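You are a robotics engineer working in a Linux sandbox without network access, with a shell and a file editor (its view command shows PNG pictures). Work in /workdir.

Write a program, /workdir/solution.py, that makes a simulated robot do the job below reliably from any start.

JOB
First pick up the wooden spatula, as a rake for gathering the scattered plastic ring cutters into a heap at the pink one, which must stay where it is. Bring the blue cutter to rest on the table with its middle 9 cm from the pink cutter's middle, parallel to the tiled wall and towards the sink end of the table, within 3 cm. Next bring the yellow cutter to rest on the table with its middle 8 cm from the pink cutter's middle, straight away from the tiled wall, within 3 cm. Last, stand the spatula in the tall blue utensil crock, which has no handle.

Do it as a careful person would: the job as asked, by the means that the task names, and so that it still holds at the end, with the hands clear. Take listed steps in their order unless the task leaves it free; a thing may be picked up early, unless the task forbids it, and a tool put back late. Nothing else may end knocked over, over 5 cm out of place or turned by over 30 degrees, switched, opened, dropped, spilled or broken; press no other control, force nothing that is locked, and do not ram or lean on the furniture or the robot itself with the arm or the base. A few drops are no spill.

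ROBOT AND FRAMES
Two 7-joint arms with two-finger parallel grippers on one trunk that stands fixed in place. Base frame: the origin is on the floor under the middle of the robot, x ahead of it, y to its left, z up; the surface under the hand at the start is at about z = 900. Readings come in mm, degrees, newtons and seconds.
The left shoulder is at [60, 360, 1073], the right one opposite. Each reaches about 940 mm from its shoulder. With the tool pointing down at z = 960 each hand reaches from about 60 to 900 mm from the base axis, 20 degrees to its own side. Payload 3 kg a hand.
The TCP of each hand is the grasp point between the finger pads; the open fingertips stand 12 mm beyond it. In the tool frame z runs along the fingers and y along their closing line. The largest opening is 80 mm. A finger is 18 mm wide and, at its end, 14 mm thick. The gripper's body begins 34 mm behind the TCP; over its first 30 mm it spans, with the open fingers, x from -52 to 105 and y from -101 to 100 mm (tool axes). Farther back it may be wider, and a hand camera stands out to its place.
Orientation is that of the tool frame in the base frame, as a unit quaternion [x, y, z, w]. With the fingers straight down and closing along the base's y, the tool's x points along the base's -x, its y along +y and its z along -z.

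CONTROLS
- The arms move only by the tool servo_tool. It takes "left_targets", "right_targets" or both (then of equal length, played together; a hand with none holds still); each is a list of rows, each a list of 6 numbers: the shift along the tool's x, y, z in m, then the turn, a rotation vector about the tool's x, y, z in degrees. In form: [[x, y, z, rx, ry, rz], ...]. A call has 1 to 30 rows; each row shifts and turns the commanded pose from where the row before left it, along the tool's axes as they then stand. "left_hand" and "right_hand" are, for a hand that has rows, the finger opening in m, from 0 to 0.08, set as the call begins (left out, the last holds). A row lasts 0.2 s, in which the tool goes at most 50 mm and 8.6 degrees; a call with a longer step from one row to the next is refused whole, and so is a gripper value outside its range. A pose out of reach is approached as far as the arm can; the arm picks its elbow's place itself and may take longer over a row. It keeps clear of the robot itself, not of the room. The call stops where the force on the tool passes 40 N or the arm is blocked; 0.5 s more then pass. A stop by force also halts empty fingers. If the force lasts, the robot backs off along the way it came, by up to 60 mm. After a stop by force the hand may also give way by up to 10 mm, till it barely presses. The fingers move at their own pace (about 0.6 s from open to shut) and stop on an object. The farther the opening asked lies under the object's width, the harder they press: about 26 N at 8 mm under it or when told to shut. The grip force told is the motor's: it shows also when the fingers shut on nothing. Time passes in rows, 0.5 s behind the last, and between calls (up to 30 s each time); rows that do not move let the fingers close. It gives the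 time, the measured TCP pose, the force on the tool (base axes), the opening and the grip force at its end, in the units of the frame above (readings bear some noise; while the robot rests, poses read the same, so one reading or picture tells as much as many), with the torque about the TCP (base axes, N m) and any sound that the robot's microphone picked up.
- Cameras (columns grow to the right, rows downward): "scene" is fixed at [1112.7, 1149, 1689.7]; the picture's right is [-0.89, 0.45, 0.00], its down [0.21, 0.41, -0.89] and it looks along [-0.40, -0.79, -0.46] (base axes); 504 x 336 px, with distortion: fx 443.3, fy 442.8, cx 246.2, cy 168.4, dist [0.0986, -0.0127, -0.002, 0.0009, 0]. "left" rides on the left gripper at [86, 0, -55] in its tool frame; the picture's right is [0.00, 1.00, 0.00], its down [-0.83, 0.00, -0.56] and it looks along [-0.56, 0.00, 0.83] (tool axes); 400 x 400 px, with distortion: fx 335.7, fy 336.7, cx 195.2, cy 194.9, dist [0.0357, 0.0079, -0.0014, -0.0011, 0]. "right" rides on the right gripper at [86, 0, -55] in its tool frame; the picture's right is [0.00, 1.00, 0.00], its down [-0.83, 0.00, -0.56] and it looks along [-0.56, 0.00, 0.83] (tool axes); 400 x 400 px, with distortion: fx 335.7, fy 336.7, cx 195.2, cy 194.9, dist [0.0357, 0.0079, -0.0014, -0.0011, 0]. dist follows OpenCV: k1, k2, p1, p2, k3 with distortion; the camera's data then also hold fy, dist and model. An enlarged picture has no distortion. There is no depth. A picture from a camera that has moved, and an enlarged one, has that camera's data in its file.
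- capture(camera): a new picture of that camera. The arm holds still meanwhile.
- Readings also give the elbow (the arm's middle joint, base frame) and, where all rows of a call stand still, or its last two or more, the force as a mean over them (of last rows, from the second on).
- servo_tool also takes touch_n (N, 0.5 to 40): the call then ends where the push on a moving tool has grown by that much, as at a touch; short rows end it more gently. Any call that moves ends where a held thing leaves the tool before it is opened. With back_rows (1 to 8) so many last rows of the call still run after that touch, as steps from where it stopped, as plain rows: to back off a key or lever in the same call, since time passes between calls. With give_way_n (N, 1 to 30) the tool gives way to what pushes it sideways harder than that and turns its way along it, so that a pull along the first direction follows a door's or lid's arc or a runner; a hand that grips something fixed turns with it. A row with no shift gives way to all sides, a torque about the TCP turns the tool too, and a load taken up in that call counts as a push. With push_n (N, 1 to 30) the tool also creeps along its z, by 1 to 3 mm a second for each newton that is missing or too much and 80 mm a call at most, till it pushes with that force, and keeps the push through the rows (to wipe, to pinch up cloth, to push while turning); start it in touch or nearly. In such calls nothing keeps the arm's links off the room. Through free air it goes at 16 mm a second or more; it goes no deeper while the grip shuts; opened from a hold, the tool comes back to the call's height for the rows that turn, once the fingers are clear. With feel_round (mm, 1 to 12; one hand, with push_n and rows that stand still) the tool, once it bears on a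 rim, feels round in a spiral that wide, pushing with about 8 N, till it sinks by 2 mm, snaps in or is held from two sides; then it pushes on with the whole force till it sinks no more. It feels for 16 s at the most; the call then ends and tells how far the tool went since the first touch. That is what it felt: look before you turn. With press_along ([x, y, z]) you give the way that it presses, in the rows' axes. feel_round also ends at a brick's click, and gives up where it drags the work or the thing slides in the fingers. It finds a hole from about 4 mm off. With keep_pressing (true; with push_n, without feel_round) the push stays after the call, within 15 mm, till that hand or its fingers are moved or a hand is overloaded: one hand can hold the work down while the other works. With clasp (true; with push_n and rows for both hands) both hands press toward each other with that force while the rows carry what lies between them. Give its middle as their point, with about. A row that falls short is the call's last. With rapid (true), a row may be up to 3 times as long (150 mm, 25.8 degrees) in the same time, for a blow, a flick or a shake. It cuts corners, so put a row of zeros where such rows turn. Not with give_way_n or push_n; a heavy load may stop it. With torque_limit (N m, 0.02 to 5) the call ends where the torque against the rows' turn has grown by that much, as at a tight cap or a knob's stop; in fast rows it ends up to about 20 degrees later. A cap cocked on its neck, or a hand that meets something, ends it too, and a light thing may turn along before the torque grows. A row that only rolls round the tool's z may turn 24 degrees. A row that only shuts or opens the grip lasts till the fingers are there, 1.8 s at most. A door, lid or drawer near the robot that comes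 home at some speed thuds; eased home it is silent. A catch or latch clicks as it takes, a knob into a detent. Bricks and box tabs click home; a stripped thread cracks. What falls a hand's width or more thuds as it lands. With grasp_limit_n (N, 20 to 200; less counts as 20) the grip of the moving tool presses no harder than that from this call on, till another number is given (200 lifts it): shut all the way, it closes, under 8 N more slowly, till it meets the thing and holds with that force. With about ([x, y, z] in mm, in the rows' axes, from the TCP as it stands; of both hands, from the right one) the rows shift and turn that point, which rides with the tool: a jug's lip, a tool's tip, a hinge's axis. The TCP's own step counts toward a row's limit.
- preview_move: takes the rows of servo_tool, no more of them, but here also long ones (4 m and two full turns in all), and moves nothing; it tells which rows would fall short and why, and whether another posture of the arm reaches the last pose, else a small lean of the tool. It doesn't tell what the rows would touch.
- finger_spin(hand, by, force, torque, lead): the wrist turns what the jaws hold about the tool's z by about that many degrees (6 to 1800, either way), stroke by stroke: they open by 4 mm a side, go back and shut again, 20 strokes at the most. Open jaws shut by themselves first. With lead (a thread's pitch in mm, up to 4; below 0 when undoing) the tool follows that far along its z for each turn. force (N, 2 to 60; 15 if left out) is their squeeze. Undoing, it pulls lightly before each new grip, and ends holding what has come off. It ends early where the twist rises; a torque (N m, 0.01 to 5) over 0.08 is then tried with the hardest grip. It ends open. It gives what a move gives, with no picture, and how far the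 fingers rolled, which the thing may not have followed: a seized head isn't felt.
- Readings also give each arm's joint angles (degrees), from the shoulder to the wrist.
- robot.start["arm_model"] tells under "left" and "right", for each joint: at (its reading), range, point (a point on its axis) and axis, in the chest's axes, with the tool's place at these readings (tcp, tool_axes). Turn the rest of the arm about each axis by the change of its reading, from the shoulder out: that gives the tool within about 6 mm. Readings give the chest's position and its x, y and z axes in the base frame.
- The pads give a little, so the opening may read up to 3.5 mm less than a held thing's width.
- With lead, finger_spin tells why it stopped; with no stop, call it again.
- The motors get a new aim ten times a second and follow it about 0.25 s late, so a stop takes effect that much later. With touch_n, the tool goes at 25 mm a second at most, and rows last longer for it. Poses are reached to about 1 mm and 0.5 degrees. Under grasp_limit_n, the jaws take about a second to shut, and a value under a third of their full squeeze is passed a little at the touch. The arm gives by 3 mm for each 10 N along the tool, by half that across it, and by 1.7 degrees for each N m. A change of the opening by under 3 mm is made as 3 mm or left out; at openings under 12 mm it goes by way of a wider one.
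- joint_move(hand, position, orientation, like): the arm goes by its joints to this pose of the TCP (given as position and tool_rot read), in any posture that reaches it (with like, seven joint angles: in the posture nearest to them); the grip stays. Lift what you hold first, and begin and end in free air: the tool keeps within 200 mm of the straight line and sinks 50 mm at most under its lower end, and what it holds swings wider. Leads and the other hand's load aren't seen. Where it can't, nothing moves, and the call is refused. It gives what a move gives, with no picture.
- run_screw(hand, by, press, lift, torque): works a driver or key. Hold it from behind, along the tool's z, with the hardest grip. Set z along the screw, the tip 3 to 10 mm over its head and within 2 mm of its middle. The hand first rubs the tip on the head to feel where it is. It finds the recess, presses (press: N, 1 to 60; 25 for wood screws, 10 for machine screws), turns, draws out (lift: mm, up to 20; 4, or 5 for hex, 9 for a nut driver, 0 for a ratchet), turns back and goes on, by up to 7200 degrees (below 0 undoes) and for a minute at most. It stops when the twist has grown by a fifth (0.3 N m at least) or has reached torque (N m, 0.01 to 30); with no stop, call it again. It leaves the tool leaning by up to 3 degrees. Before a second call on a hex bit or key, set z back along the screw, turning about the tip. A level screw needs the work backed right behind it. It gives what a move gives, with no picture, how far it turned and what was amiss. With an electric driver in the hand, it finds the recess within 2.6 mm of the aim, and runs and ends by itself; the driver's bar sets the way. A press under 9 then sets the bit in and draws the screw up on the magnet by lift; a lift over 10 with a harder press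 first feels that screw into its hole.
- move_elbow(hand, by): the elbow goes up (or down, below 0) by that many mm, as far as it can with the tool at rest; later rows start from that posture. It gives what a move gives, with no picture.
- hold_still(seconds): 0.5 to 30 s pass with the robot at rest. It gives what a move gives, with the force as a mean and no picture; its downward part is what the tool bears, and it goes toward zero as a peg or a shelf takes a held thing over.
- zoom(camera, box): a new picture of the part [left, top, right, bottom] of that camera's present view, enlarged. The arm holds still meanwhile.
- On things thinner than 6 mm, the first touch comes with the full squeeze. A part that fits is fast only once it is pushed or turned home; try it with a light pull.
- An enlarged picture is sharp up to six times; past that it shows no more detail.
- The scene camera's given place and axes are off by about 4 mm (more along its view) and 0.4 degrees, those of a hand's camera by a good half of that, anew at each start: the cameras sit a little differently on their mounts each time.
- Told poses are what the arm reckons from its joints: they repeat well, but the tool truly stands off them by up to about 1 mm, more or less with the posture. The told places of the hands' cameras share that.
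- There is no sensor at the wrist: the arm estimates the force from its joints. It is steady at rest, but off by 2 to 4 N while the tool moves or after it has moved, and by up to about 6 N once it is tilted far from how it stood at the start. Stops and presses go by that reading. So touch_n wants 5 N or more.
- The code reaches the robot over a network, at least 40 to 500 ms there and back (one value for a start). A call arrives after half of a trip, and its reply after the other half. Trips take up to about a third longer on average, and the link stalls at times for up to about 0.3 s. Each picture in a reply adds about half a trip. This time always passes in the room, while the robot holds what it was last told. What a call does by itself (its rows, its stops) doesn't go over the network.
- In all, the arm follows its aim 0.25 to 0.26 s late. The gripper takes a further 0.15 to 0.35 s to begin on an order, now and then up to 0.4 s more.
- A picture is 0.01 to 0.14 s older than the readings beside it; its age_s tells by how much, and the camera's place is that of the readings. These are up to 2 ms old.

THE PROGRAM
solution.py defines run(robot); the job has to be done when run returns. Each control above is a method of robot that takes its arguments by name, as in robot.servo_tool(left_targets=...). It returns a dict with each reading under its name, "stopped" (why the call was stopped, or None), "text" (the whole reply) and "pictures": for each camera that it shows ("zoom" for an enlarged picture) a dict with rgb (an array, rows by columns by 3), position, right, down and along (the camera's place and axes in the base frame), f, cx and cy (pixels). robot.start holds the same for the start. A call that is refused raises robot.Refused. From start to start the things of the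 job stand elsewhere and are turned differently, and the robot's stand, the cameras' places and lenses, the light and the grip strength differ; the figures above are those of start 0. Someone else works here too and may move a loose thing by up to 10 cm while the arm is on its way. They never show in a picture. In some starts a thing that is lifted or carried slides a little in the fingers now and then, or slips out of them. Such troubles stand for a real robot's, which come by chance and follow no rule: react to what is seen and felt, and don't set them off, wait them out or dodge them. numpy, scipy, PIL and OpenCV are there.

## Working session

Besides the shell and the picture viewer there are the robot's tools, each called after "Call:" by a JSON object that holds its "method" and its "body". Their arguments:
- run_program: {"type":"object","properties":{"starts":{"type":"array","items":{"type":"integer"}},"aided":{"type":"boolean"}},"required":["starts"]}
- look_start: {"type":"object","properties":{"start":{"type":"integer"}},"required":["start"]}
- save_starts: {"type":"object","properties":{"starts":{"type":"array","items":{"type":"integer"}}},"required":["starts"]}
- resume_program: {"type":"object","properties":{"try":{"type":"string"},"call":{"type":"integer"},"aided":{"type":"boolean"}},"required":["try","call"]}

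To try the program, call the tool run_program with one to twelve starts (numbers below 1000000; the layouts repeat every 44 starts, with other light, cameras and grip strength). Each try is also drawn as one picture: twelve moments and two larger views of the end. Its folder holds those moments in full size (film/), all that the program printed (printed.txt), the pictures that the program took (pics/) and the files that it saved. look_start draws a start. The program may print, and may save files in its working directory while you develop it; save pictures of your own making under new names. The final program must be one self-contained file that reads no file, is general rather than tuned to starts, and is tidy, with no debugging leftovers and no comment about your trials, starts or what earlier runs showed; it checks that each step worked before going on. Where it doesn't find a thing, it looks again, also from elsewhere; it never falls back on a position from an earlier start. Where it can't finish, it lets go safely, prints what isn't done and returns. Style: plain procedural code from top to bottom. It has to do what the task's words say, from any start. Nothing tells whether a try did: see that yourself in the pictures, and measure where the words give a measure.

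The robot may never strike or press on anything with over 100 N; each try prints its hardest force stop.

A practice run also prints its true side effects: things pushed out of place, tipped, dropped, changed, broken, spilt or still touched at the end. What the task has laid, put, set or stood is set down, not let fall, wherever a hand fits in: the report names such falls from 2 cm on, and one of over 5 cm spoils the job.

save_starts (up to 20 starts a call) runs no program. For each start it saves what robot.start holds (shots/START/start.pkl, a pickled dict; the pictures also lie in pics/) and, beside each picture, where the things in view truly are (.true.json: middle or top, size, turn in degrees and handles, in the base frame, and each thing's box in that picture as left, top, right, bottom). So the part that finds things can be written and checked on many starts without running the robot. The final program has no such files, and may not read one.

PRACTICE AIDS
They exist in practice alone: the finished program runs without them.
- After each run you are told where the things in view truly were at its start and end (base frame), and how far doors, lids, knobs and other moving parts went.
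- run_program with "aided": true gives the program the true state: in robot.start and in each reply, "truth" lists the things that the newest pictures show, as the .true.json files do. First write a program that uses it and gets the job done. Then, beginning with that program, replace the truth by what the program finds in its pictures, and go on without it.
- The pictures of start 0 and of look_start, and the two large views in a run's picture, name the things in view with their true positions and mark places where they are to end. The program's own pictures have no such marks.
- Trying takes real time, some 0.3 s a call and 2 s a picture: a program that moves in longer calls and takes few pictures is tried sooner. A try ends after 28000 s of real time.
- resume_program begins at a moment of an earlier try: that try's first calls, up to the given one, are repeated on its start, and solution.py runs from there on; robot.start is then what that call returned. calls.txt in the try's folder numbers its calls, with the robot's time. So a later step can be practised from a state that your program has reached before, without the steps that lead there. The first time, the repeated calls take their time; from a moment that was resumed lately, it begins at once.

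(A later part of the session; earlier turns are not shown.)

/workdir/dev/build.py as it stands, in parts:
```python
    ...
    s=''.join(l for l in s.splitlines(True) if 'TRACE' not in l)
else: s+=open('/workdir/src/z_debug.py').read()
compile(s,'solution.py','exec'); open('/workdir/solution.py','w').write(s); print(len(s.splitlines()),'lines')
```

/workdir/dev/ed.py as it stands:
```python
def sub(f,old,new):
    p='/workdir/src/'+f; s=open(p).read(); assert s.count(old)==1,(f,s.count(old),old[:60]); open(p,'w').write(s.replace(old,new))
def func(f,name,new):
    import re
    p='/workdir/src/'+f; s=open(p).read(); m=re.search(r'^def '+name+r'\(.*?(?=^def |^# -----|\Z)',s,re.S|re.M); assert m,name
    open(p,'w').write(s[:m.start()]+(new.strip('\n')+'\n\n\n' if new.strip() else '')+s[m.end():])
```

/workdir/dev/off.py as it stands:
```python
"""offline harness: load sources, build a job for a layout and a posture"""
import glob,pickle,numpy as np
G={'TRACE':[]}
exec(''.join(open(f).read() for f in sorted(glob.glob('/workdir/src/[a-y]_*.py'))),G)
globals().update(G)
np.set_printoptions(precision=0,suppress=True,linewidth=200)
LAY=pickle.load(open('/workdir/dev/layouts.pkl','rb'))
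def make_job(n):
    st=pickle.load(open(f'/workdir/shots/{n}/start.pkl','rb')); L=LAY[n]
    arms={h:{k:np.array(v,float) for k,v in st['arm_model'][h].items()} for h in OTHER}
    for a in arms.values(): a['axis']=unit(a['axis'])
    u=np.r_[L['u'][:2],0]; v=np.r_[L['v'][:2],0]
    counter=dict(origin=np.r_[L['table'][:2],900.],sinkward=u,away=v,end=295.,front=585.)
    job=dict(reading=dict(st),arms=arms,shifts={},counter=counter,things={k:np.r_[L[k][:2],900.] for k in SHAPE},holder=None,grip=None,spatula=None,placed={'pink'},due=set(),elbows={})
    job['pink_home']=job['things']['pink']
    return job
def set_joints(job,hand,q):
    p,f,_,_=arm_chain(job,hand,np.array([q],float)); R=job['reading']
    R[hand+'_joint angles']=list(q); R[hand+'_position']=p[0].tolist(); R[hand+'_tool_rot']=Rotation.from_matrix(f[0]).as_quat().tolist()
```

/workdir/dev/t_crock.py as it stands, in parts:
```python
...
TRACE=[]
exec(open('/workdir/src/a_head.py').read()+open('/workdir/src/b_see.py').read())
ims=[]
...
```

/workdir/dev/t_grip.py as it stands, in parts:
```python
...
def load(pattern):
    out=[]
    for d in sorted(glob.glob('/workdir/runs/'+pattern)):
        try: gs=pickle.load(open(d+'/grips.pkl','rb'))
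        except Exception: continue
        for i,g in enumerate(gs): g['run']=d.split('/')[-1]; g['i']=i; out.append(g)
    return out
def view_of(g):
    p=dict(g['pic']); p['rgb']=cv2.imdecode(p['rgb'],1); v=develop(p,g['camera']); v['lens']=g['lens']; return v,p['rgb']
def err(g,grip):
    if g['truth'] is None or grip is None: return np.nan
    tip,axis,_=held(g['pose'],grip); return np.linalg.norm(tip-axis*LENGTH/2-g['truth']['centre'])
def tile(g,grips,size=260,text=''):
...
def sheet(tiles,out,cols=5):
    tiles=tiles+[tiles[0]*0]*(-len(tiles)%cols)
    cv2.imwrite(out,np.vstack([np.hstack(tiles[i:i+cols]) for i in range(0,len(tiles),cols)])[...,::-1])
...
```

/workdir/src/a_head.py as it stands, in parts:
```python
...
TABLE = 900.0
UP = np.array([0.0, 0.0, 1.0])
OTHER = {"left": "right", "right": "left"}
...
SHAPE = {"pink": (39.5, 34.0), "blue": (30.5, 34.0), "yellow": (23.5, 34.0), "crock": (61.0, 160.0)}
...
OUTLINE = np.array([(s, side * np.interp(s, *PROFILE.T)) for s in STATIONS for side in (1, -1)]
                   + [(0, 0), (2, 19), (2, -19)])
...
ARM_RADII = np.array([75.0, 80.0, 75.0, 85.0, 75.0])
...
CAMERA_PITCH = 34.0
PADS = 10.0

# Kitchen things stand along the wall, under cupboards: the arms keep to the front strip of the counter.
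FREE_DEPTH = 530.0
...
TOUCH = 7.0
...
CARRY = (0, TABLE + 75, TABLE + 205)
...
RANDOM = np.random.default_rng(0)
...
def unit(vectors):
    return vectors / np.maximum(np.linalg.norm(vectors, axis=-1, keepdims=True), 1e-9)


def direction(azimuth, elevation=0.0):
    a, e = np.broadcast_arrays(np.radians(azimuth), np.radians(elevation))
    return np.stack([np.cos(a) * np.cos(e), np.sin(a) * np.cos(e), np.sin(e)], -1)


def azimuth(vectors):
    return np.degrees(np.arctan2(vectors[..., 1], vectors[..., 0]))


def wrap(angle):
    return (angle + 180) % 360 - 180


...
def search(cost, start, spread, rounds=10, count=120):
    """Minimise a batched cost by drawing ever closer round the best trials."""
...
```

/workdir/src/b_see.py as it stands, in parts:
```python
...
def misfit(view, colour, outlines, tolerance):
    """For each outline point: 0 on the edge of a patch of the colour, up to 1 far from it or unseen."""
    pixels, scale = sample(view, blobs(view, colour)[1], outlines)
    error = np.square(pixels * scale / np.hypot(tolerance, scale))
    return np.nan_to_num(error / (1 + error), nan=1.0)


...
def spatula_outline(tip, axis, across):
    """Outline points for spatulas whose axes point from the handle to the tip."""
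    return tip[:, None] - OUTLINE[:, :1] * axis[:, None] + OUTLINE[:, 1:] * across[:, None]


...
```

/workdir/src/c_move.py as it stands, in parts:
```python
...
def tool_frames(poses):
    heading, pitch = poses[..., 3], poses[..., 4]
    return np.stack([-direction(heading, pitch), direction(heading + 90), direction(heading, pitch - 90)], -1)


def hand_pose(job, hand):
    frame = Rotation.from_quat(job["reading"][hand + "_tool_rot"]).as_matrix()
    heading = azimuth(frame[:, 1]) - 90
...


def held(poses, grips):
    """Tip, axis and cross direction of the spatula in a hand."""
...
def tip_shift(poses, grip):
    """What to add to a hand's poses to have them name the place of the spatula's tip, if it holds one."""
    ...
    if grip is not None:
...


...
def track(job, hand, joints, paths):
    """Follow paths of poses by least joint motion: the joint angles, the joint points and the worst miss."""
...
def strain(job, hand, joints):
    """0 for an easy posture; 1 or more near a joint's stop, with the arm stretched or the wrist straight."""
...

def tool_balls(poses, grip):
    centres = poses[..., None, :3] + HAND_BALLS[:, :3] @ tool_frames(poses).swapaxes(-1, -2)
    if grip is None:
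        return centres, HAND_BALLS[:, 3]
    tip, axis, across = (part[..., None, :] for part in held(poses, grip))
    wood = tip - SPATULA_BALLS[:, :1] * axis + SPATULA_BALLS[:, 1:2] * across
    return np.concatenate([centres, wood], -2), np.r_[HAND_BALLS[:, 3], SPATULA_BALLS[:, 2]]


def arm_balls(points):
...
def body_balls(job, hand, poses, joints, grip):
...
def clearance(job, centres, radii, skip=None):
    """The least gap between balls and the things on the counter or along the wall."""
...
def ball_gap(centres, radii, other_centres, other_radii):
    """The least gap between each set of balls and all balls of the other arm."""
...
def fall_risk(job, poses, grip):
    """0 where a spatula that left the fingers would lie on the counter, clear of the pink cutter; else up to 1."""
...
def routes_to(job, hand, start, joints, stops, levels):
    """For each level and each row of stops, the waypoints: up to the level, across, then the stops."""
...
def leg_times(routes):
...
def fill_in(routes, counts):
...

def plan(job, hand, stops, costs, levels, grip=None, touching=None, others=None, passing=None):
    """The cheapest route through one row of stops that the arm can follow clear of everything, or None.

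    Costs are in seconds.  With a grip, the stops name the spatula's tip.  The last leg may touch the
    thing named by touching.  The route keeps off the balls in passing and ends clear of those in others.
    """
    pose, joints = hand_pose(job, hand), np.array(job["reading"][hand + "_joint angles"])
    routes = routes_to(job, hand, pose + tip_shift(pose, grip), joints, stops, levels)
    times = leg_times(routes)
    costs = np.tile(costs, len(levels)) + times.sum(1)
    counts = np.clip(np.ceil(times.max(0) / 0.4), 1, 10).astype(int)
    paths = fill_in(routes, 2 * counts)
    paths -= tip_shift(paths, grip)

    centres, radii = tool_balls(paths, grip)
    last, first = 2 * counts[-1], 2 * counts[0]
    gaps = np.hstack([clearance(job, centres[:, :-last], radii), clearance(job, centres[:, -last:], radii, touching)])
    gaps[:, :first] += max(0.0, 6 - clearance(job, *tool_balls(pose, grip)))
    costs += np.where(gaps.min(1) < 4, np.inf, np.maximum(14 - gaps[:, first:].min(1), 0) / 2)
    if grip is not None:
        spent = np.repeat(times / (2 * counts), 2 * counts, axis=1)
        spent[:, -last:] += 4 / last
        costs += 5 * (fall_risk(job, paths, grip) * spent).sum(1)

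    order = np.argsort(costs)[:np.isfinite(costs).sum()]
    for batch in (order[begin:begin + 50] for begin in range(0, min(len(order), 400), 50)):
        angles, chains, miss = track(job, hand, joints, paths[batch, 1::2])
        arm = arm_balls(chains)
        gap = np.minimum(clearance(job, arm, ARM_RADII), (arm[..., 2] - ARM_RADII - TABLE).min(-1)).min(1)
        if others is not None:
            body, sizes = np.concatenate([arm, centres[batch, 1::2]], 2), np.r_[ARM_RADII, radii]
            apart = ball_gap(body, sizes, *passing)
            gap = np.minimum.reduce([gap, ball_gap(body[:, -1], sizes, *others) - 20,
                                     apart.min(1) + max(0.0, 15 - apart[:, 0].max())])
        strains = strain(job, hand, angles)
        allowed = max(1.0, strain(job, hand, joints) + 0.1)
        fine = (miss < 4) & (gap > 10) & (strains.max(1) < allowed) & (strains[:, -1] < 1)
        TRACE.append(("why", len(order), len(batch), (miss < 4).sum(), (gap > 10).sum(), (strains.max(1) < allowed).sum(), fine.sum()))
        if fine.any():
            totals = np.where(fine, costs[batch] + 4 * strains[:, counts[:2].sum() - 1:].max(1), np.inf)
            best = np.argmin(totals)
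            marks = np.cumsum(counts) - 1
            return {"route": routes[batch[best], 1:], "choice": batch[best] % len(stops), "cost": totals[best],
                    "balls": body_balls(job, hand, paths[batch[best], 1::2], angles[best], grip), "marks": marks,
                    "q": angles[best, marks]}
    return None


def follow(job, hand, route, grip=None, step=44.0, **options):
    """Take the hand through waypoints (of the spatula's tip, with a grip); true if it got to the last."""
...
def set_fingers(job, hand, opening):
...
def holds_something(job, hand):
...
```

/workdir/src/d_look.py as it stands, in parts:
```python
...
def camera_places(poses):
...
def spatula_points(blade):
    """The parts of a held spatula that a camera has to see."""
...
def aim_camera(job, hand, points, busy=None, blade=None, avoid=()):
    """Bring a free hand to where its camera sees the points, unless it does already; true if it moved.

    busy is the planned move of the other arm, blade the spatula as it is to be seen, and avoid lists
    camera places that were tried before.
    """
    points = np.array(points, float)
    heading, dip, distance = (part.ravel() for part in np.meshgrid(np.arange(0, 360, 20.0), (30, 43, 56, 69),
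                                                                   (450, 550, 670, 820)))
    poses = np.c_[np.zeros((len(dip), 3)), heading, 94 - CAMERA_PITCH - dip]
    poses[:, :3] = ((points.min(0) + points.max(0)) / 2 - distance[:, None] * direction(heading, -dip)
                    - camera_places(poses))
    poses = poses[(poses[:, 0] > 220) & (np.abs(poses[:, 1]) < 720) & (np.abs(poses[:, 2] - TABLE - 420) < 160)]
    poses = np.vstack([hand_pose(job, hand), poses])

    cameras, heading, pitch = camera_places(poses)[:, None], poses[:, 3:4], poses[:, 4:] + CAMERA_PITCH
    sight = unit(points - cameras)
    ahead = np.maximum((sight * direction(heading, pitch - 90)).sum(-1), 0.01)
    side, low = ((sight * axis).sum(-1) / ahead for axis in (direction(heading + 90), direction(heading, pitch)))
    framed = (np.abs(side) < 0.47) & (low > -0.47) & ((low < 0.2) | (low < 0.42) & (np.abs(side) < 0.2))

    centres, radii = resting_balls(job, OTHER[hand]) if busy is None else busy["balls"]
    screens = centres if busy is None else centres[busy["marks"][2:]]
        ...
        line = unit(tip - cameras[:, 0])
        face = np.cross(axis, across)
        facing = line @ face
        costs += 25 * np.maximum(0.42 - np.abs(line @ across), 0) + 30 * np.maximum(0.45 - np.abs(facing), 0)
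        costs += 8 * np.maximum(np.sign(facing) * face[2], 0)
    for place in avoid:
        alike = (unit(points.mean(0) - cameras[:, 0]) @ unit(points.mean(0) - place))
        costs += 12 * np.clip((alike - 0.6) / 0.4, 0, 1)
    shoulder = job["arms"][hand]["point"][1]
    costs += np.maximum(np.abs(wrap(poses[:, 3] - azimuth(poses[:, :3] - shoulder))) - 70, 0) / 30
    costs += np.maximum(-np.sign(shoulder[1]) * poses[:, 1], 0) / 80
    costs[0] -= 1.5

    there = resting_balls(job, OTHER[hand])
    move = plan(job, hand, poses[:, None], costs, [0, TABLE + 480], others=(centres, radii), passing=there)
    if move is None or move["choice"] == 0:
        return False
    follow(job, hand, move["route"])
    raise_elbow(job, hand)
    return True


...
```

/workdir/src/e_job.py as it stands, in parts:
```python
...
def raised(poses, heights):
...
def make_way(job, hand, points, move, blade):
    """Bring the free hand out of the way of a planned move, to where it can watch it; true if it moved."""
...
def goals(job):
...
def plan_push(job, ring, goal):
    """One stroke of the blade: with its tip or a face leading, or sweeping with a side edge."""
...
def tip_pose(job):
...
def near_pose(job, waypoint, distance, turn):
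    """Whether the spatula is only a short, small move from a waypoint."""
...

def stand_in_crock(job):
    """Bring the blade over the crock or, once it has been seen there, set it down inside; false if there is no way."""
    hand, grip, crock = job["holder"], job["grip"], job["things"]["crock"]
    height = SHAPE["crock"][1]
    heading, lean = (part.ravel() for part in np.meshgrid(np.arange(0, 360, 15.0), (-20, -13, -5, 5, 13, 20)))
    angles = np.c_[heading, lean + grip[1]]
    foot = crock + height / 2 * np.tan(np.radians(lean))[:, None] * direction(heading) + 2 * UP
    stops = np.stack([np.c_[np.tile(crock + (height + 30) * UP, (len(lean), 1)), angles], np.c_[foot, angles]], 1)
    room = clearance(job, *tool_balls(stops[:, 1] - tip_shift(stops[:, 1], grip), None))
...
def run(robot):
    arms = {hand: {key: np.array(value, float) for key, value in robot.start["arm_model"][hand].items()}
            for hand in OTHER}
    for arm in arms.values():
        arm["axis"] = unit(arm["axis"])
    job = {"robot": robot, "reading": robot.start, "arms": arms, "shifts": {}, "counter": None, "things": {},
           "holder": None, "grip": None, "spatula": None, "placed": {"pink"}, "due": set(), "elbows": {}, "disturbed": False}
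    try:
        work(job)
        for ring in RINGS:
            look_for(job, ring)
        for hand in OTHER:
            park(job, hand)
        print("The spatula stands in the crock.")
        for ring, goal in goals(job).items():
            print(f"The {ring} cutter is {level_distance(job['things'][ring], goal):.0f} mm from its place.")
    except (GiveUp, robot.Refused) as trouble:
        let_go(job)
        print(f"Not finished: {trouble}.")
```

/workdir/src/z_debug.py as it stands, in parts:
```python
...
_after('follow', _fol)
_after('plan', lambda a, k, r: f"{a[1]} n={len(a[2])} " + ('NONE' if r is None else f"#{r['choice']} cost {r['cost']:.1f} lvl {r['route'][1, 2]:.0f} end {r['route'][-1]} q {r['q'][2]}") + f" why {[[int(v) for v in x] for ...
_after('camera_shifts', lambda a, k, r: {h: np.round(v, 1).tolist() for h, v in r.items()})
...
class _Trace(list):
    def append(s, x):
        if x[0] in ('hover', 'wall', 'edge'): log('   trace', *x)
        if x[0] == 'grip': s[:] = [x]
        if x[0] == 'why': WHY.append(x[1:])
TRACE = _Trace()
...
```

```bash
cd /workdir && python3 - <<'EOF'
import sys; sys.path.insert(0,'dev')
from ed import *
sub('a_head.py','PADS = 10.0\n','''PADS = 10.0
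WRIST_BACK, WRIST_ASIDE, ARM_LENGTH = 207.0, 88.0, 714.0
''')
sub('c_move.py','def tool_balls(poses, grip):','''def stretch(job, hand, poses):
    """The least distance from the shoulder to the wrist with the hand in these poses."""
    fingers = direction(poses[..., 3], poses[..., 4] - 90)
    offset = poses[..., :3] - WRIST_BACK * fingers - job["arms"][hand]["point"][1] - job["reading"]["chest position"]
    return np.hypot((offset * fingers).sum(-1), np.linalg.norm(np.cross(offset, fingers), axis=-1) - WRIST_ASIDE)


def tool_balls(poses, grip):''')
func('c_move.py','plan','''
def plan(job, hand, stops, costs, levels, grip=None, touching=None, others=None, passing=None):
    """The cheapest route through one row of stops that the arm can follow clear of everything, or None.

    Costs are in seconds.  With a grip, the stops name the spatula's tip.  The last leg may touch the
    thing named by touching.  The route keeps off the balls in passing and ends clear of those in others.
    """
    pose, joints = hand_pose(job, hand), np.array(job["reading"][hand + "_joint angles"])
    routes = routes_to(job, hand, pose + tip_shift(pose, grip), joints, stops, levels)
    times = leg_times(routes)
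    costs = np.tile(costs + job["doubt"] * RANDOM.random(len(costs)), len(levels)) + times.sum(1)
    counts = np.clip(np.ceil(times.max(0) / 0.4), 1, 10).astype(int)
    paths = fill_in(routes, 2 * counts)
    paths -= tip_shift(paths, grip)
    in_reach = stretch(job, hand, paths).max(1) < max(ARM_LENGTH, stretch(job, hand, pose) + 1)
    kept = np.flatnonzero(in_reach & np.isfinite(costs))
    routes, times, costs, paths = routes[kept], times[kept], costs[kept], paths[kept]

    centres, radii = tool_balls(paths, grip)
    last, first = 2 * counts[-1], 2 * counts[0]
    gaps = np.hstack([clearance(job, centres[:, :-last], radii), clearance(job, centres[:, -last:], radii, touching)])
    gaps[:, :first] += max(0.0, 6 - clearance(job, *tool_balls(pose, grip)))
    costs += np.where(gaps.min(1) < 4, np.inf, np.maximum(14 - gaps[:, first:].min(1), 0) / 2)
    if others is not None:
        costs += np.where(ball_gap(centres[:, -1], radii, *others) < 30, np.inf, 0)
    if grip is not None:
        spent = np.repeat(times / (2 * counts), 2 * counts, axis=1)
        spent[:, -last:] += 4 / last
        costs += 5 * (fall_risk(job, paths, grip) * spent).sum(1)

    order, move = np.argsort(costs)[:np.isfinite(costs).sum()], None
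    for batch in (order[begin:begin + 50] for begin in range(0, min(len(order), 600), 50)):
        if move is not None and costs[batch[0]] > move["cost"] - 1:
            break
        angles, chains, miss = track(job, hand, joints, paths[batch, 1::2])
        arm = arm_balls(chains)
        gap = np.minimum(clearance(job, arm, ARM_RADII), (arm[..., 2] - ARM_RADII - TABLE).min(-1)).min(1)
        if others is not None:
            body, sizes = np.concatenate([arm, centres[batch, 1::2]], 2), np.r_[ARM_RADII, radii]
            apart = ball_gap(body, sizes, *passing)
            gap = np.minimum.reduce([gap, ball_gap(body[:, -1], sizes, *others) - 20,
                                     apart.min(1) + max(0.0, 15 - apart[:, 0].max())])
        strains = strain(job, hand, angles)
        allowed = max(1.0, strain(job, hand, joints) + 0.1)
        fine = (miss < 4) & (gap > 10) & (strains.max(1) < allowed) & (strains[:, -1] < 1)
        TRACE.append(("why", len(order), len(batch), (miss < 4).sum(), (gap > 10).sum(), (strains.max(1) < allowed).sum(), fine.sum()))
        totals = np.where(fine, costs[batch] + 4 * strains[:, counts[:2].sum() - 1:].max(1), np.inf)
        best, marks = np.argmin(totals), np.cumsum(counts) - 1
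        if totals[best] < (np.inf if move is None else move["cost"]):
            move = {"route": routes[batch[best], 1:], "choice": kept[batch[best]] % len(stops), "cost": totals[best],
                    "balls": body_balls(job, hand, paths[batch[best], 1::2], angles[best], grip), "marks": marks}
            TRACE.append(("q", angles[best, marks]))
    return move
''')
func('e_job.py','stand_in_crock','''
def plan_insertion(job):
    """Up to the crock's rim, over its mouth, and down to its floor while the spatula straightens."""
    grip, crock = job["grip"], job["things"]["crock"]
    height = SHAPE["crock"][1]
    heading, lean, swing = (part.ravel() for part in np.meshgrid(np.arange(0, 360, 15.0),
                                                                 (-20, -13, -5, 5, 13, 20), (1, 1.8)))
    mouth = crock + (height + 30) * UP
    beside = (tip_pose(job)[:3] - crock) * (1, 1, 0)
    beside = mouth + unit(beside) * np.clip(2 * (np.linalg.norm(beside) - 40), 0, 115)
    foot = crock + height / 2 * np.tan(np.radians(lean))[:, None] * direction(heading) + 2 * UP
    stops = np.stack([np.c_[np.broadcast_to(tip, foot.shape), heading, grip[1] + tilt]
                      for tip, tilt in ((beside, swing * lean), (mouth, swing * lean), (foot, lean))], 1)
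    room = clearance(job, *tool_balls(stops[:, 2] - tip_shift(stops[:, 2], grip), None))
    costs = np.abs(lean * np.sign(grip[1]) + 13) / 12 + 3 * (swing - 1)
    costs[(room < 10) | (np.abs(stops[:, 1, 4]) > 105)] = np.inf
    return plan(job, job["holder"], stops, costs, CARRY, grip, "crock")


def stand_in_crock(job):
    """Bring the blade over the crock or, once it has been seen there, set it down inside; false if there is no way."""
    hand, grip, crock = job["holder"], job["grip"], job["things"]["crock"]
    height = SHAPE["crock"][1]
    move = plan_insertion(job)
    if move is None:
        return False
    hover, bottom = move["route"][-2:]
    blade = held(hover - tip_shift(hover, grip), grip)
    moved = make_way(job, OTHER[hand], spatula_points(blade) + [crock + 30 * UP, crock + height * UP], move, blade)
    seen, job["due"] = "crock" in job["due"], {"crock"}
    if not holds_something(job, hand):
        return True
    if not near_pose(job, hover, 30, 20) or tip_pose(job)[2] < TABLE + height + 10:
        follow(job, hand, move["route"][:-1], grip)
        return True
    if moved or not seen:
        return True

    if follow(job, hand, hover[None], grip):
        follow(job, hand, bottom[None], grip, step=5.0, touch_n=TOUCH)
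    if not holds_something(job, hand):
        return True
    if tip_pose(job)[2] > TABLE + 35:
        follow(job, hand, hover[None], grip, step=20.0)
        return True
    follow(job, hand, raised(hand_pose(job, hand), [1.5]))
    set_fingers(job, hand, 55)
    job["holder"], job["spatula"] = None, crock
    pose = hand_pose(job, hand)
    clear = pose - np.r_[100 * tool_frames(pose)[:, 2], 0, 0]
    follow(job, hand, np.array([clear]), step=12.0)
    follow(job, hand, raised(clear, [100]))
    set_fingers(job, hand, 80)
    return True
''')
sub('e_job.py','"elbows": {}, "disturbed": False}','"elbows": {}, "disturbed": False, "doubt": 0.0}')
sub('z_debug.py',"q {r['q'][2]}","q {LAST['q'][-1]}")
sub('z_debug.py',"        if x[0] == 'why'","        if x[0] == 'q': LAST['q'] = x[1]\n        if x[0] == 'why'")
EOF
sed -i "s/elbows={})/elbows={},doubt=0.0)/" dev/off.py
cat > dev/t_plan.py <<'EOF'
import sys,time; sys.path.insert(0,'/workdir/dev')
from off import *
def goto(job,hand,route,grip=None,**k):
    pose=hand_pose(job,hand); r=np.vstack([pose+tip_shift(pose,grip),route])
    r[:,3]=np.unwrap(r[:2,3],period=360)[1]+np.r_[wrap(r[0,3]-r[1,3]),r[1:,3]-r[1,3]]
    p=fill_in(r[None],[12]*(len(r)-1)); p-=tip_shift(p,grip)
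    a,_,m=track(job,hand,np.array(job['reading'][hand+'_joint angles']),p); set_joints(job,hand,a[0,-1]); return m[0]<5
G['follow']=goto; G['raise_elbow']=lambda j,h:None
_plan=G['plan']; LASTP={}
def pl(*a,**k):
    r=_plan(*a,**k); LASTP['r']=r; return r
G['plan']=pl
for slant in map(float,sys.argv[1:]):
  for n in range(20):
    job=make_job(n); L=LAY[n]; job['holder']='left'; job['grip']=np.array([240,slant,0.])
    set_joints(job,'left',[0,-25,0,100,0,100,0]); set_joints(job,'right',[20,-25,0,100,0,100,0])
    g=goals(job); job['things']['blue']=g['blue']; job['things']['yellow']=g['yellow']+40*job['counter']['sinkward']+20*job['counter']['away']
    m=plan_push(job,'yellow',g['yellow'])
    if m is None: print(n,'no push'); m=None
    else: goto(job,'left',m['route'],job['grip'])
    job['things']['yellow']=g['yellow']
    TRACE.clear(); t=time.time(); m=plan_insertion(job); t=time.time()-t
    if m is None: print(slant,n,'NONE',L['crock'],[list(map(int,x[1:])) for x in TRACE if x[0]=='why'][:3]); continue
    q=[x for x in TRACE if x[0]=='q'][-1][1]
    hover=m['route'][-2]; crock=job['things']['crock']; blade=held(hover-tip_shift(hover,job['grip']),job['grip'])
    aim_camera(job,'right',spatula_points(blade)+[crock+30*UP,crock+160*UP],m,blade); r=LASTP['r']
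    print(slant,n,f"{t:.1f}s cost {m['cost']:.1f}",hover,m['route'][-1][4]-slant,'q',q[-2],'obs',r and round(r['cost']),hand_pose(job,'right'))
EOF
python3 dev/t_plan.py 50 75 | cut -c1-170
```

```text
50.0 0 0.3s cost 3.9 [ 767.  376. 1090.  -45.   37.] -13.0 q [-12.  25.  11.  56.  23.  74. -50.] obs None [ 432. -224. 1375.   20.    5.]
50.0 1 0.1s cost 6.3 [ 910.  263. 1090.   45.   70.] 20.0 q [-124.  -51.  109.   57.  -11.   54.   65.] obs 36 [ 653. -169. 1411.   60.   30.]
50.0 2 0.2s cost 3.2 [ 773.  169. 1090.   30.   45.] -5.0 q [-13.  31.  56.  60. -67.  80.  65.] obs 12 [ 729. -111. 1305.   80.   30.]
50.0 3 0.1s cost 9.3 [ 955.  566. 1090.   45.   70.] 20.0 q [-23.  37.  33.  57. -83.  52.  73.] obs 79 [ 432. -224. 1375.   20.    5.]
50.0 4 0.2s cost 6.8 [ 969.  391. 1090.   15.   63.] 13.0 q [-31.  43.  56.  58. -75.  42.  46.] obs 70 [ 433. -224. 1375.   20.    5.]
50.0 5 0.8s cost 4.4 [ 353.  498. 1090.  -75.   37.] -13.0 q [ -7. -38. -21. 119.  25. 102. -93.] obs None [ 433. -224. 1375.   20.    5.]
50.0 6 0.2s cost 4.3 [ 829.  243. 1090.   15.   45.] -5.0 q [-22.  38.  62.  57. -65.  67.  45.] obs 13 [ 596. -169. 1415.   60.   30.]
50.0 7 0.8s cost 6.7 [ 292.  399. 1090. -120.   63.] 13.0 q [  10.  -21.  -41.  106.   32.  140. -127.] obs 51 [ 433. -224. 1375.   20.    5.]
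50.0 8 0.2s cost 4.2 [ 833.  294. 1090.   15.   45.] -5.0 q [-27.  35.  58.  60. -57.  63.  41.] obs 18 [ 600. -118. 1415.   60.   30.]
50.0 9 0.1s cost 6.2 [ 956.  365. 1090.   30.   63.] 13.0 q [-12.  39.  35.  52. -72.  53.  61.] obs 74 [ 433. -224. 1375.   20.    5.]
50.0 10 0.2s cost 7.7 [ 862.  472. 1090.   60.   63.] 13.0 q [-14.  31.  33.  59. -78.  78.  80.] obs 78 [ 432. -224. 1375.   20.    5.]
50.0 11 0.2s cost 3.9 [ 842.  334. 1090.   15.   45.] -5.0 q [-20.  31.  39.  59. -42.  57.  33.] obs 28 [ 609.  -78. 1415.   60.   30.]
50.0 12 0.2s cost 4.3 [ 854.  325. 1090.   15.   45.] -5.0 q [-20.  37.  45.  52. -49.  61.  34.] obs 28 [ 621.  -87. 1415.   60.   30.]
50.0 13 0.2s cost 4.6 [ 803.  290. 1090.   15.   45.] -5.0 q [-36.  29.  63.  71. -55.  59.  44.] obs None [ 432. -224. 1375.   20.    5.]
50.0 14 0.2s cost 4.4 [ 841.  278. 1090.   15.   45.] -5.0 q [-24.  40.  63.  54. -64.  67.  41.] obs 18 [ 608. -134. 1415.   60.   30.]
50.0 15 0.2s cost 8.3 [ 902.  506. 1090.   45.   63.] 13.0 q [-22.  29.  32.  65. -72.  56.  70.] obs 77 [ 433. -224. 1375.   20.    5.]
50.0 16 0.2s cost 6.8 [ 866.  424. 1090.    0.   45.] -5.0 q [-28.  40.  46.  48. -32.  56.   6.] obs 63 [ 432. -224. 1375.   20.    5.]
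50.0 17 1.0s cost 4.6 [ 365.  474. 1090.  -90.   37.] -13.0 q [ 10. -38. -28. 116.  20. 106. -97.] obs 32 [ 282.  -14. 1413.   80.   30.]
50.0 18 0.2s cost 2.7 [ 696.   82. 1090.   15.   37.] -13.0 q [-114.  -28.  122.   67.    5.   65.   32.] obs 23 [ 473. -328. 1413.   60.   30.]
50.0 19 0.1s cost 6.1 [ 951.  398. 1090.   30.   63.] 13.0 q [-20.  38.  43.  56. -77.  53.  61.] obs 74 [ 433. -224. 1375.   20.    5.]
75.0 0 0.1s cost 7.1 [ 767.  376. 1090.   75.   88.] 13.0 q [-110.  -60.   88.   80.  -24.   64.   81.] obs 15 [ 313.  196. 1413.   20.   30.]
75.0 1 0.1s cost 7.6 [ 910.  263. 1090.  -60.   88.] 13.0 q [-34.  45.  52.  57.  53.  53. -88.] obs 72 [ 433. -224. 1375.   20.    5.]
75.0 2 0.1s cost 6.9 [ 773.  169. 1090.  -90.   88.] 13.0 q [-25.  35.  30.  63.  71.  89. -94.] obs 6 [ 540.   -9. 1431.   40.   17.]
75.0 3 0.1s cost 14.3 [ 955.  566. 1090.   60.   95.] 20.0 q [ 24.  55. -57.  49. -51.  45.  91.] obs 85 [ 432. -224. 1375.   20.    5.]
75.0 4 0.1s cost 8.4 [ 969.  391. 1090.  -30.   88.] 13.0 q [-26.  38.  32.  60.  73.  29. -93.] obs 64 [ 433. -224. 1375.   20.    5.]
75.0 5 0.2s cost 7.3 [ 353.  498. 1090.  -90.   88.] 13.0 q [ -20.   -3.  -41.  107.   61.  146. -120.] obs None [ 433. -224. 1375.   20.    5.]
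75.0 6 0.1s cost 7.3 [ 829.  243. 1090.  -75.   88.] 13.0 q [-28.  34.  27.  65.  74.  78. -95.] obs 51 [ 432. -224. 1375.   20.    5.]
75.0 7 0.2s cost 7.0 [ 292.  399. 1090. -105.   88.] 13.0 q [ -27.  -16.  -23.  120.   54.  148. -123.] obs None [ 433. -224. 1375.   20.    5.]
75.0 8 0.1s cost 8.6 [ 833.  294. 1090.  -75.   88.] 13.0 q [-29.  38.  24.  58.  74.  84. -93.] obs 62 [ 433. -224. 1375.   20.    5.]
75.0 9 0.1s cost 15.4 [ 956.  365. 1090.   45.   88.] 13.0 q [  43.   76. -101.   55.   24.   36.   57.] obs 85 [ 433. -224. 1375.   20.    5.]
75.0 10 0.1s cost 15.1 [ 862.  472. 1090.   75.   88.] 13.0 q [ 29.  47. -39.  48. -60.  76.  88.] obs 42 [ 619.   42. 1413.   60.   30.]
75.0 11 0.1s cost 12.4 [ 842.  334. 1090.  -60.   88.] 13.0 q [-23.  24.   9.  76.  87.  74. -99.] obs 33 [ 594.  -66. 1413.   60.   30.]
75.0 12 0.1s cost 10.1 [ 854.  325. 1090.  -60.   88.] 13.0 q [-41.  30.  38.  73.  73.  64. -97.] obs 35 [ 479.   32. 1413.   40.   30.]
75.0 13 0.1s cost 10.2 [ 803.  290. 1090.  -75.   88.] 13.0 q [-41.  32.  38.  70.  70.  80. -96.] obs None [ 432. -224. 1375.   20.    5.]
75.0 14 0.1s cost 6.8 [ 841.  278. 1090.   60.   88.] 13.0 q [-115.  -60.   94.   66.  -22.   58.   79.] obs 45 [ 593. -151. 1413.   60.   30.]
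75.0 15 NONE [902. 506.] []
75.0 16 0.1s cost 14.7 [ 866.  424. 1090.   75.   95.] 20.0 q [ 25.  48. -17.  44. -82.  88.  91.] obs 77 [ 432. -224. 1375.   20.    5.]
75.0 17 0.2s cost 6.8 [ 365.  474. 1090.  -90.   88.] 13.0 q [  26.  -26.  -71.  113.   53.  125. -107.] obs 20 [ 282.   20. 1413.   80.   30.]
75.0 18 0.1s cost 7.1 [ 696.   82. 1090. -105.   88.] 13.0 q [-35.  42.  61.  68.  52.  86. -92.] obs 13 [ 461. -316. 1413.   60.   30.]
75.0 19 0.1s cost 9.4 [ 951.  398. 1090.  -45.   88.] 13.0 q [-35.  48.  44.  50.  54.  48. -86.] obs 83 [ 433. -224. 1375.   20.    5.]
```

```bash
cd /workdir && python3 - <<'EOF'
import sys; sys.path.insert(0,'dev')
from ed import *
sub('d_look.py','''    heading, dip, distance = (part.ravel() for part in np.meshgrid(np.arange(0, 360, 20.0), (30, 43, 56, 69),
                                                                   (450, 550, 670, 820)))
    poses = np.c_[np.zeros((len(dip), 3)), heading, 94 - CAMERA_PITCH - dip]
    poses[:, :3] = ((points.min(0) + points.max(0)) / 2 - distance[:, None] * direction(heading, -dip)
                    - camera_places(poses))
    poses = poses[(poses[:, 0] > 220) & (np.abs(poses[:, 1]) < 720) & (np.abs(poses[:, 2] - TABLE - 420) < 160)]
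    poses = np.vstack([hand_pose(job, hand), poses])
''','''    shoulder = job["arms"][hand]["point"][1]
    places = np.stack(np.meshgrid(np.arange(200, 760, 90.0), np.sign(shoulder[1]) * np.arange(-230, 680, 100),
                                  TABLE + np.arange(280, 600, 100)), -1).reshape(-1, 3)
    lines = unit((points.min(0) + points.max(0)) / 2 - places)
    poses = np.c_[0 * places, azimuth(lines), np.degrees(np.arcsin(lines[:, 2])) + 96 - CAMERA_PITCH]
    poses[:, :3] = places - camera_places(poses)
    poses = np.vstack([hand_pose(job, hand), poses[poses[:, 0] > 230]])
''')
sub('d_look.py','''    shoulder = job["arms"][hand]["point"][1]
    costs += np.maximum(np.abs(wrap''','''    costs += np.maximum(np.abs(wrap''')
EOF
python3 dev/t_plan.py 50 | cut -c1-170
```

```text
50.0 0 0.4s cost 3.9 [ 767.  376. 1090.  -45.   37.] -13.0 q [-12.  25.  11.  56.  23.  74. -50.] obs 22 [ 670. -170. 1388.   79.   37.]
50.0 1 0.1s cost 6.3 [ 910.  263. 1090.   45.   70.] 20.0 q [-124.  -51.  109.   57.  -11.   54.   65.] obs 29 [ 693. -178. 1383.   65.   34.]
50.0 2 0.3s cost 3.2 [ 773.  169. 1090.   30.   45.] -5.0 q [-13.  31.  56.  60. -67.  80.  65.] obs 12 [ 678. -172. 1374.   74.   29.]
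50.0 3 0.1s cost 9.3 [ 955.  566. 1090.   45.   70.] 20.0 q [-23.  37.  33.  57. -83.  52.  73.] obs 30 [ 687.  -76. 1395.   68.   41.]
50.0 4 0.1s cost 6.8 [ 969.  391. 1090.   15.   63.] 13.0 q [-31.  43.  56.  58. -75.  42.  46.] obs 18 [ 611. -185. 1306.   59.   48.]
50.0 5 0.9s cost 4.4 [ 353.  498. 1090.  -75.   37.] -13.0 q [ -7. -38. -21. 119.  25. 102. -93.] obs 30 [ 299. -168. 1483.   85.   34.]
50.0 6 0.2s cost 4.3 [ 829.  243. 1090.   15.   45.] -5.0 q [-22.  38.  62.  57. -65.  67.  45.] obs 13 [ 608. -180. 1385.   62.   35.]
50.0 7 1.1s cost 6.7 [ 292.  399. 1090. -120.   63.] 13.0 q [  10.  -21.  -41.  106.   32.  140. -127.] obs 9 [ 292.  -68. 1471.   89.   28.]
50.0 8 0.2s cost 4.2 [ 833.  294. 1090.   15.   45.] -5.0 q [-27.  35.  58.  60. -57.  63.  41.] obs 12 [ 688.  -75. 1378.   68.   32.]
50.0 9 0.1s cost 6.2 [ 956.  365. 1090.   30.   63.] 13.0 q [-12.  39.  35.  52. -72.  53.  61.] obs 23 [ 690. -184. 1217.   65.   54.]
50.0 10 0.2s cost 7.7 [ 862.  472. 1090.   60.   63.] 13.0 q [-14.  31.  33.  59. -78.  78.  80.] obs 31 [ 279.   82. 1219.   33.   55.]
50.0 11 0.2s cost 3.9 [ 842.  334. 1090.   15.   45.] -5.0 q [-20.  31.  39.  59. -42.  57.  33.] obs 18 [ 277. -110. 1308.   38.   49.]
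50.0 12 0.2s cost 4.3 [ 854.  325. 1090.   15.   45.] -5.0 q [-20.  37.  45.  52. -49.  61.  34.] obs 18 [ 690.  -76. 1381.   67.   33.]
50.0 13 0.3s cost 4.6 [ 803.  290. 1090.   15.   45.] -5.0 q [-36.  29.  63.  71. -55.  59.  44.] obs 14 [ 601. -177. 1387.   66.   36.]
50.0 14 0.2s cost 4.4 [ 841.  278. 1090.   15.   45.] -5.0 q [-24.  40.  63.  54. -64.  67.  41.] obs 12 [ 691.  -77. 1377.   66.   31.]
50.0 15 0.3s cost 8.3 [ 902.  506. 1090.   45.   63.] 13.0 q [-22.  29.  32.  65. -72.  56.  70.] obs 27 [ 684.  -75. 1392.   70.   39.]
50.0 16 0.2s cost 6.8 [ 866.  424. 1090.    0.   45.] -5.0 q [-28.  40.  46.  48. -32.  56.   6.] obs 15 [ 361.  -97. 1487.   46.   37.]
50.0 17 0.5s cost 4.6 [ 365.  474. 1090.  -90.   37.] -13.0 q [ 10. -38. -28. 116.  20. 106. -97.] obs 29 [ 619. -281. 1220. -251.   56.]
50.0 18 0.4s cost 2.7 [ 696.   82. 1090.   15.   37.] -13.0 q [-114.  -28.  122.   67.    5.   65.   32.] obs 17 [ 517. -281. 1466.   62.   24.]
50.0 19 0.1s cost 6.1 [ 951.  398. 1090.   30.   63.] 13.0 q [-20.  38.  43.  56. -77.  53.  61.] obs 23 [ 607. -188. 1218.   60.   55.]
```

```bash
cd /workdir && python3 - <<'EOF'
import sys; sys.path.insert(0,'dev')
from ed import *
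func('b_see.py','find_grip','''
def find_grip(view, pose, grip):
    """How the spatula now sits in the fingers of a hand that the view shows, or None.

    What the view shows badly, such as the end of a blade seen edge on, is kept near its old value.
    """
    tip, axis, across = held(pose, grip)
    line = unit(tip - view["position"])
    blind = np.maximum(1 - np.abs([line @ np.cross(axis, across), line @ across, 1]) / 0.35, 0)
    weights = (0.001, 0.001, 0.002) + blind * (0.02, 0.01, 0)

    def errors(trials, tolerance):
        return misfit(view, "wood", spatula_outline(*held(pose, trials)), tolerance)

    def cost(trials, tolerance):
        return errors(trials, tolerance).mean(1) + np.abs(trials - grip) @ weights

    slides, swings = np.meshgrid(np.arange(-60, 61, 6.0), np.arange(-40, 41, 2.0))
    trials = grip + np.c_[slides.ravel(), swings.ravel(), np.zeros(slides.size)]
    best = search(lambda trials: cost(trials, 4.0), trials[np.argmin(cost(trials, 8.0))], [6, 2, 8], 7, 80)
    match = 1 - errors(best[None], 4.0)[0]
    TRACE.append(("grip", best, match[OUTLINE[:, 0] < 80].mean(), match.mean()))
    return best if match[OUTLINE[:, 0] < 80].mean() > 0.58 and match.mean() > 0.45 else None
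''')
EOF
cat > dev/t_grip2.py <<'EOF'
import sys; sys.path.insert(0,'/workdir/dev')
from t_grip import *
def truetip(g):
    T=g['truth']; tip,axis,_=held(g['pose'],g['prior'])
    c=[direction(T['yaw']+a,s*T['tilt']) for a in (0,180) for s in (1,-1)]
    ax=max(c,key=lambda x:x@axis); return np.array(T['centre'])+148.5*ax
gs=[g for g in load(sys.argv[1]) if g['truth']]; rows=[]; tiles=[]
for g in gs:
    v,_=view_of(g); TRACE.clear(); r=find_grip(v,g['pose'],g['prior']); t=TRACE[-1]
    tt=truetip(g); e=lambda gr: np.linalg.norm(held(g['pose'],gr)[0]-tt)
    old=g['fit'][0] if g['fit'][1]>0.58 else None
    rows.append((e(g['prior']),np.nan if old is None else e(old),np.nan if r is None else e(r)))
    if r is not None and e(r)>float(sys.argv[2]): tiles.append(tile(g,[r],text=f"{t[2]:.2f} {t[3]:.2f} e{e(r):.0f} p{e(g['prior']):.0f}")); print(g['run'],g['i'],g['prior'],r,held(g['pose'],r)[0]-tt,g['truth']['tilt'])
rows=np.array(rows); print(len(rows),np.isnan(rows).sum(0)); print(np.nanpercentile(rows,[50,90,97,100],axis=0).T)
if tiles: sheet(tiles[:24],'/workdir/dev/m.png',6)
EOF
python3 dev/t_grip2.py '013_*' 14
```

```text
013_start0 3 [239.  42.  -1.] [239.  43. -19.] [-12.   7.   5.] 73
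013_start0 55 [243.  50.   0.] [240.  50.  17.] [ 8.  5. 53.] 20
013_start0 56 [239.  50.  17.] [239.  50.  17.] [ 7.  5. 52.] 20
013_start0 58 [243.  50.   0.] [237.  49.  13.] [ 7.  5. 49.] 20
013_start0 59 [237.  49.  13.] [238.  49.  13.] [ 8.  5. 49.] 20
013_start0 61 [243.  50.   0.] [236.  49.  13.] [ 8.  4. 50.] 20
013_start0 62 [236.  50.  13.] [236.  49.  13.] [ 8.  4. 50.] 20
013_start0 70 [243.  50.   0.] [241.  49.  13.] [12.  5. 48.] 20
013_start0 71 [234.  49.  13.] [237.  49.  13.] [ 8.  3. 49.] 20
013_start0 73 [243.  50.   0.] [239.  49.  13.] [  8.   6. -52.] 20
013_start0 74 [238.  49.  13.] [238.  49.  14.] [ 8.  6. 49.] 20
013_start0 76 [243.  50.   0.] [237.  49.  13.] [ 8.  3. 49.] 20
013_start0 77 [237.  49.  13.] [237.  49.  14.] [ 8.  3. 49.] 20
013_start0 79 [243.  50.   0.] [240.  49.  14.] [ 8.  4. 50.] 20
013_start0 80 [240.  50.  14.] [239.  49.  14.] [ 8.  4. 50.] 20
013_start0 82 [243.  50.   0.] [240.  49.  14.] [ 8.  6. 49.] 20
013_start0 83 [239.  49.  14.] [239.  49.  15.] [ 7.  6. 48.] 20
013_start0 85 [243.  50.   0.] [235.  50.  13.] [ 7.  2. 51.] 20
013_start0 86 [234.  50.  13.] [235.  49.  13.] [ 6.  2. 51.] 20
013_start0 88 [243.  50.   0.] [235.  50.  12.] [ 6.  4. 51.] 20
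013_start0 89 [235.  50.  12.] [235.  49.  12.] [ 6.  4. 49.] 20
013_start0 91 [243.  50.   0.] [236.  49.  13.] [ 7.  3. 51.] 20
013_start0 93 [236.  49.  13.] [230.  52.   4.] [ 1. -0. 63.] 20
013_start0 94 [243.  50.   0.] [240.  49.  12.] [ 9.  6. 48.] 20
013_start0 95 [235.  49.   8.] [238.  49.  14.] [ 7.  5. 49.] 20
013_start0 97 [243.  50.   0.] [238.  49.  12.] [ 6.  4. 43.] 18
013_start0 98 [238.  49.  12.] [238.  49.  12.] [ 6.  5. 42.] 18
013_start0 100 [243.  50.   0.] [236.  45.  10.] [ 2.  4. 28.] 16
013_start0 101 [236.  45.  10.] [241.  44.  10.] [ 6.  6. 27.] 16
013_start0 103 [243.  50.   0.] [246.  48.   0.] [ 14.   8. -58.] 20
013_start0 104 [246.  48.   1.] [241.  49.  14.] [11.  6. 49.] 20
013_start0 106 [243.  50.   0.] [241.  49.  15.] [ 9. 10. 47.] 20
013_start0 107 [241.  49.  15.] [241.  49.  15.] [ 9. 10. 45.] 20
013_start15 47 [249.  49.  -0.] [249.  49.  -1.] [12.  8. -2.] 1
013_start2 0 [243.  50.   0.] [239.  49.   3.] [-8. -7. 46.] 20
013_start2 1 [239.  49.   4.] [242.  51.   0.] [ -0. -15.  16.] 34
013_start2 2 [242.  51.   0.] [242.  53.  -0.] [ -2. -19.  22.] 35
013_start2 3 [135.  50.   0.] [129.  47.  15.] [-2. -7. 46.] 20
013_start2 4 [243.  50.   0.] [233.  45.  -3.] [-1. -3. 30.] 16
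013_start2 17 [243.  50.   0.] [238.  49.  17.] [ -3. -10.  50.] 20
013_start2 18 [238.  49.  17.] [238.  49.  17.] [ -3. -10.  50.] 20
013_start3 13 [243.  50.   0.] [239.  45.   0.] [  4.  -4. -52.] 16
013_start3 60 [243.  50.   0.] [235.  48.  13.] [ 7. -0. 38.] 16
013_start3 61 [235.  48.  13.] [235.  48.  13.] [ 7. -0. 38.] 16
013_start3 62 [243.  50.   0.] [237.  46.  12.] [ 9.  1. 32.] 16
013_start3 63 [233.  46.  12.] [233.  46.  13.] [ 6.  1. 32.] 16
013_start3 64 [243.  50.   0.] [236.  45.  13.] [ 8.  1. 30.] 16
013_start3 65 [236.  45.  13.] [236.  45.  13.] [ 8.  1. 31.] 16
013_start3 66 [243.  50.   0.] [234.  46.  13.] [  6.  -1. -48.] 16
013_start3 67 [234.  46.  13.] [235.  46.  13.] [ 6. -1. 34.] 16
013_start3 68 [243.  50.   0.] [238.  45.  13.] [10. -0. 29.] 16
013_start3 69 [238.  45.  13.] [237.  44.  14.] [ 9.  1. 29.] 16
013_start3 70 [243.  50.   0.] [237.  45.  13.] [ 8. -0. 30.] 16
013_start3 71 [237.  45.  13.] [235.  45.  13.] [ 6. -0. 31.] 16
013_start3 72 [243.  50.   0.] [236.  50.  16.] [11.  0. 49.] 19
013_start3 73 [235.  50.  16.] [235.  50.  16.] [10. -0. 49.] 19
013_start3 74 [243.  50.   0.] [241.  44.  16.] [  6.   0. -53.] 16
013_start3 75 [241.  44.  16.] [241.  44.  16.] [ 6.  0. 28.] 16
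013_start3 76 [243.  50.   0.] [237.  48.  13.] [ 9.  1. 37.] 16
013_start3 77 [236.  48.  13.] [236.  48.  13.] [ 8.  1. 37.] 16
013_start3 78 [243.  50.   0.] [238.  46.  12.] [ 9.  0. 31.] 15
013_start3 79 [238.  46.  13.] [237.  46.  13.] [ 9.  0. 31.] 15
013_start3 80 [243.  50.   0.] [238.  46.  13.] [ 9.  2. 31.] 16
013_start3 81 [237.  46.  13.] [236.  46.  13.] [ 7.  2. 32.] 16
013_start3 82 [243.  50.   0.] [235.  47.  13.] [ 8.  1. 36.] 16
013_start3 83 [234.  47.  13.] [236.  47.  13.] [ 9.  1. 35.] 16
013_start3 84 [243.  50.   0.] [241.  45.  13.] [11.  1. 30.] 16
013_start3 85 [240.  45.  13.] [237.  45.  13.] [ 7.  2. 30.] 16
013_start4 0 [243.  60.   0.] [237.  59.  -8.] [ -4.   1. -13.] 5
359 [ 0 21 22]
[[  7.  51.  54.  56.]
 [  5.  48.  51. 152.]
 [  5.  48.  51.  63.]]
```

```bash
cd /workdir && cat > dev/t_grip2.py <<'EOF'
import sys; sys.path.insert(0,'/workdir/dev')
from t_grip import *
gs=[g for g in load(sys.argv[1]) if g['truth']]; rows=[]; tiles=[]
for g in gs:
    v,_=view_of(g); TRACE.clear(); r=find_grip(v,g['pose'],g['prior']); t=TRACE[-1]
    old=g['fit'][0] if g['fit'][1]>0.58 else None
    rows.append((err(g,g['prior']),err(g,old),err(g,r)))
    if r is not None and err(g,r)>float(sys.argv[2]) and len(tiles)<12: tiles.append(tile(g,[r],text=f"{t[2]:.2f} {t[3]:.2f} e{err(g,r):.0f} p{err(g,g['prior']):.0f}")); print(g['run'],g['i'],g['prior'],r,round(err(g,r)))
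rows=np.array(rows); print(len(rows),np.isnan(rows).sum(0)); print(np.nanpercentile(rows,[50,90,97,100],axis=0).T)
if tiles: sheet(tiles,'/workdir/dev/m.png',6)
EOF
python3 dev/t_grip2.py '013_*' 9
```

```text
013_start0 93 [236.  49.  13.] [230.  52.   4.] 10
013_start15 38 [243.  50.   0.] [243.  49.  -2.] 10
013_start15 47 [249.  49.  -0.] [249.  49.  -1.] 14
013_start15 79 [248.  48.  -0.] [248.  48.  -0.] 13
013_start2 2 [242.  51.   0.] [242.  53.  -0.] 10
013_start3 14 [239.  45.   0.] [229.  43.   4.] 11
013_start3 15 [229.  42.   4.] [230.  44.   4.] 9
359 [ 0 21 22]
[[  4.  10.  13.  40.]
 [  3.   6.   9. 152.]
 [  3.   6.   8.  14.]]
```

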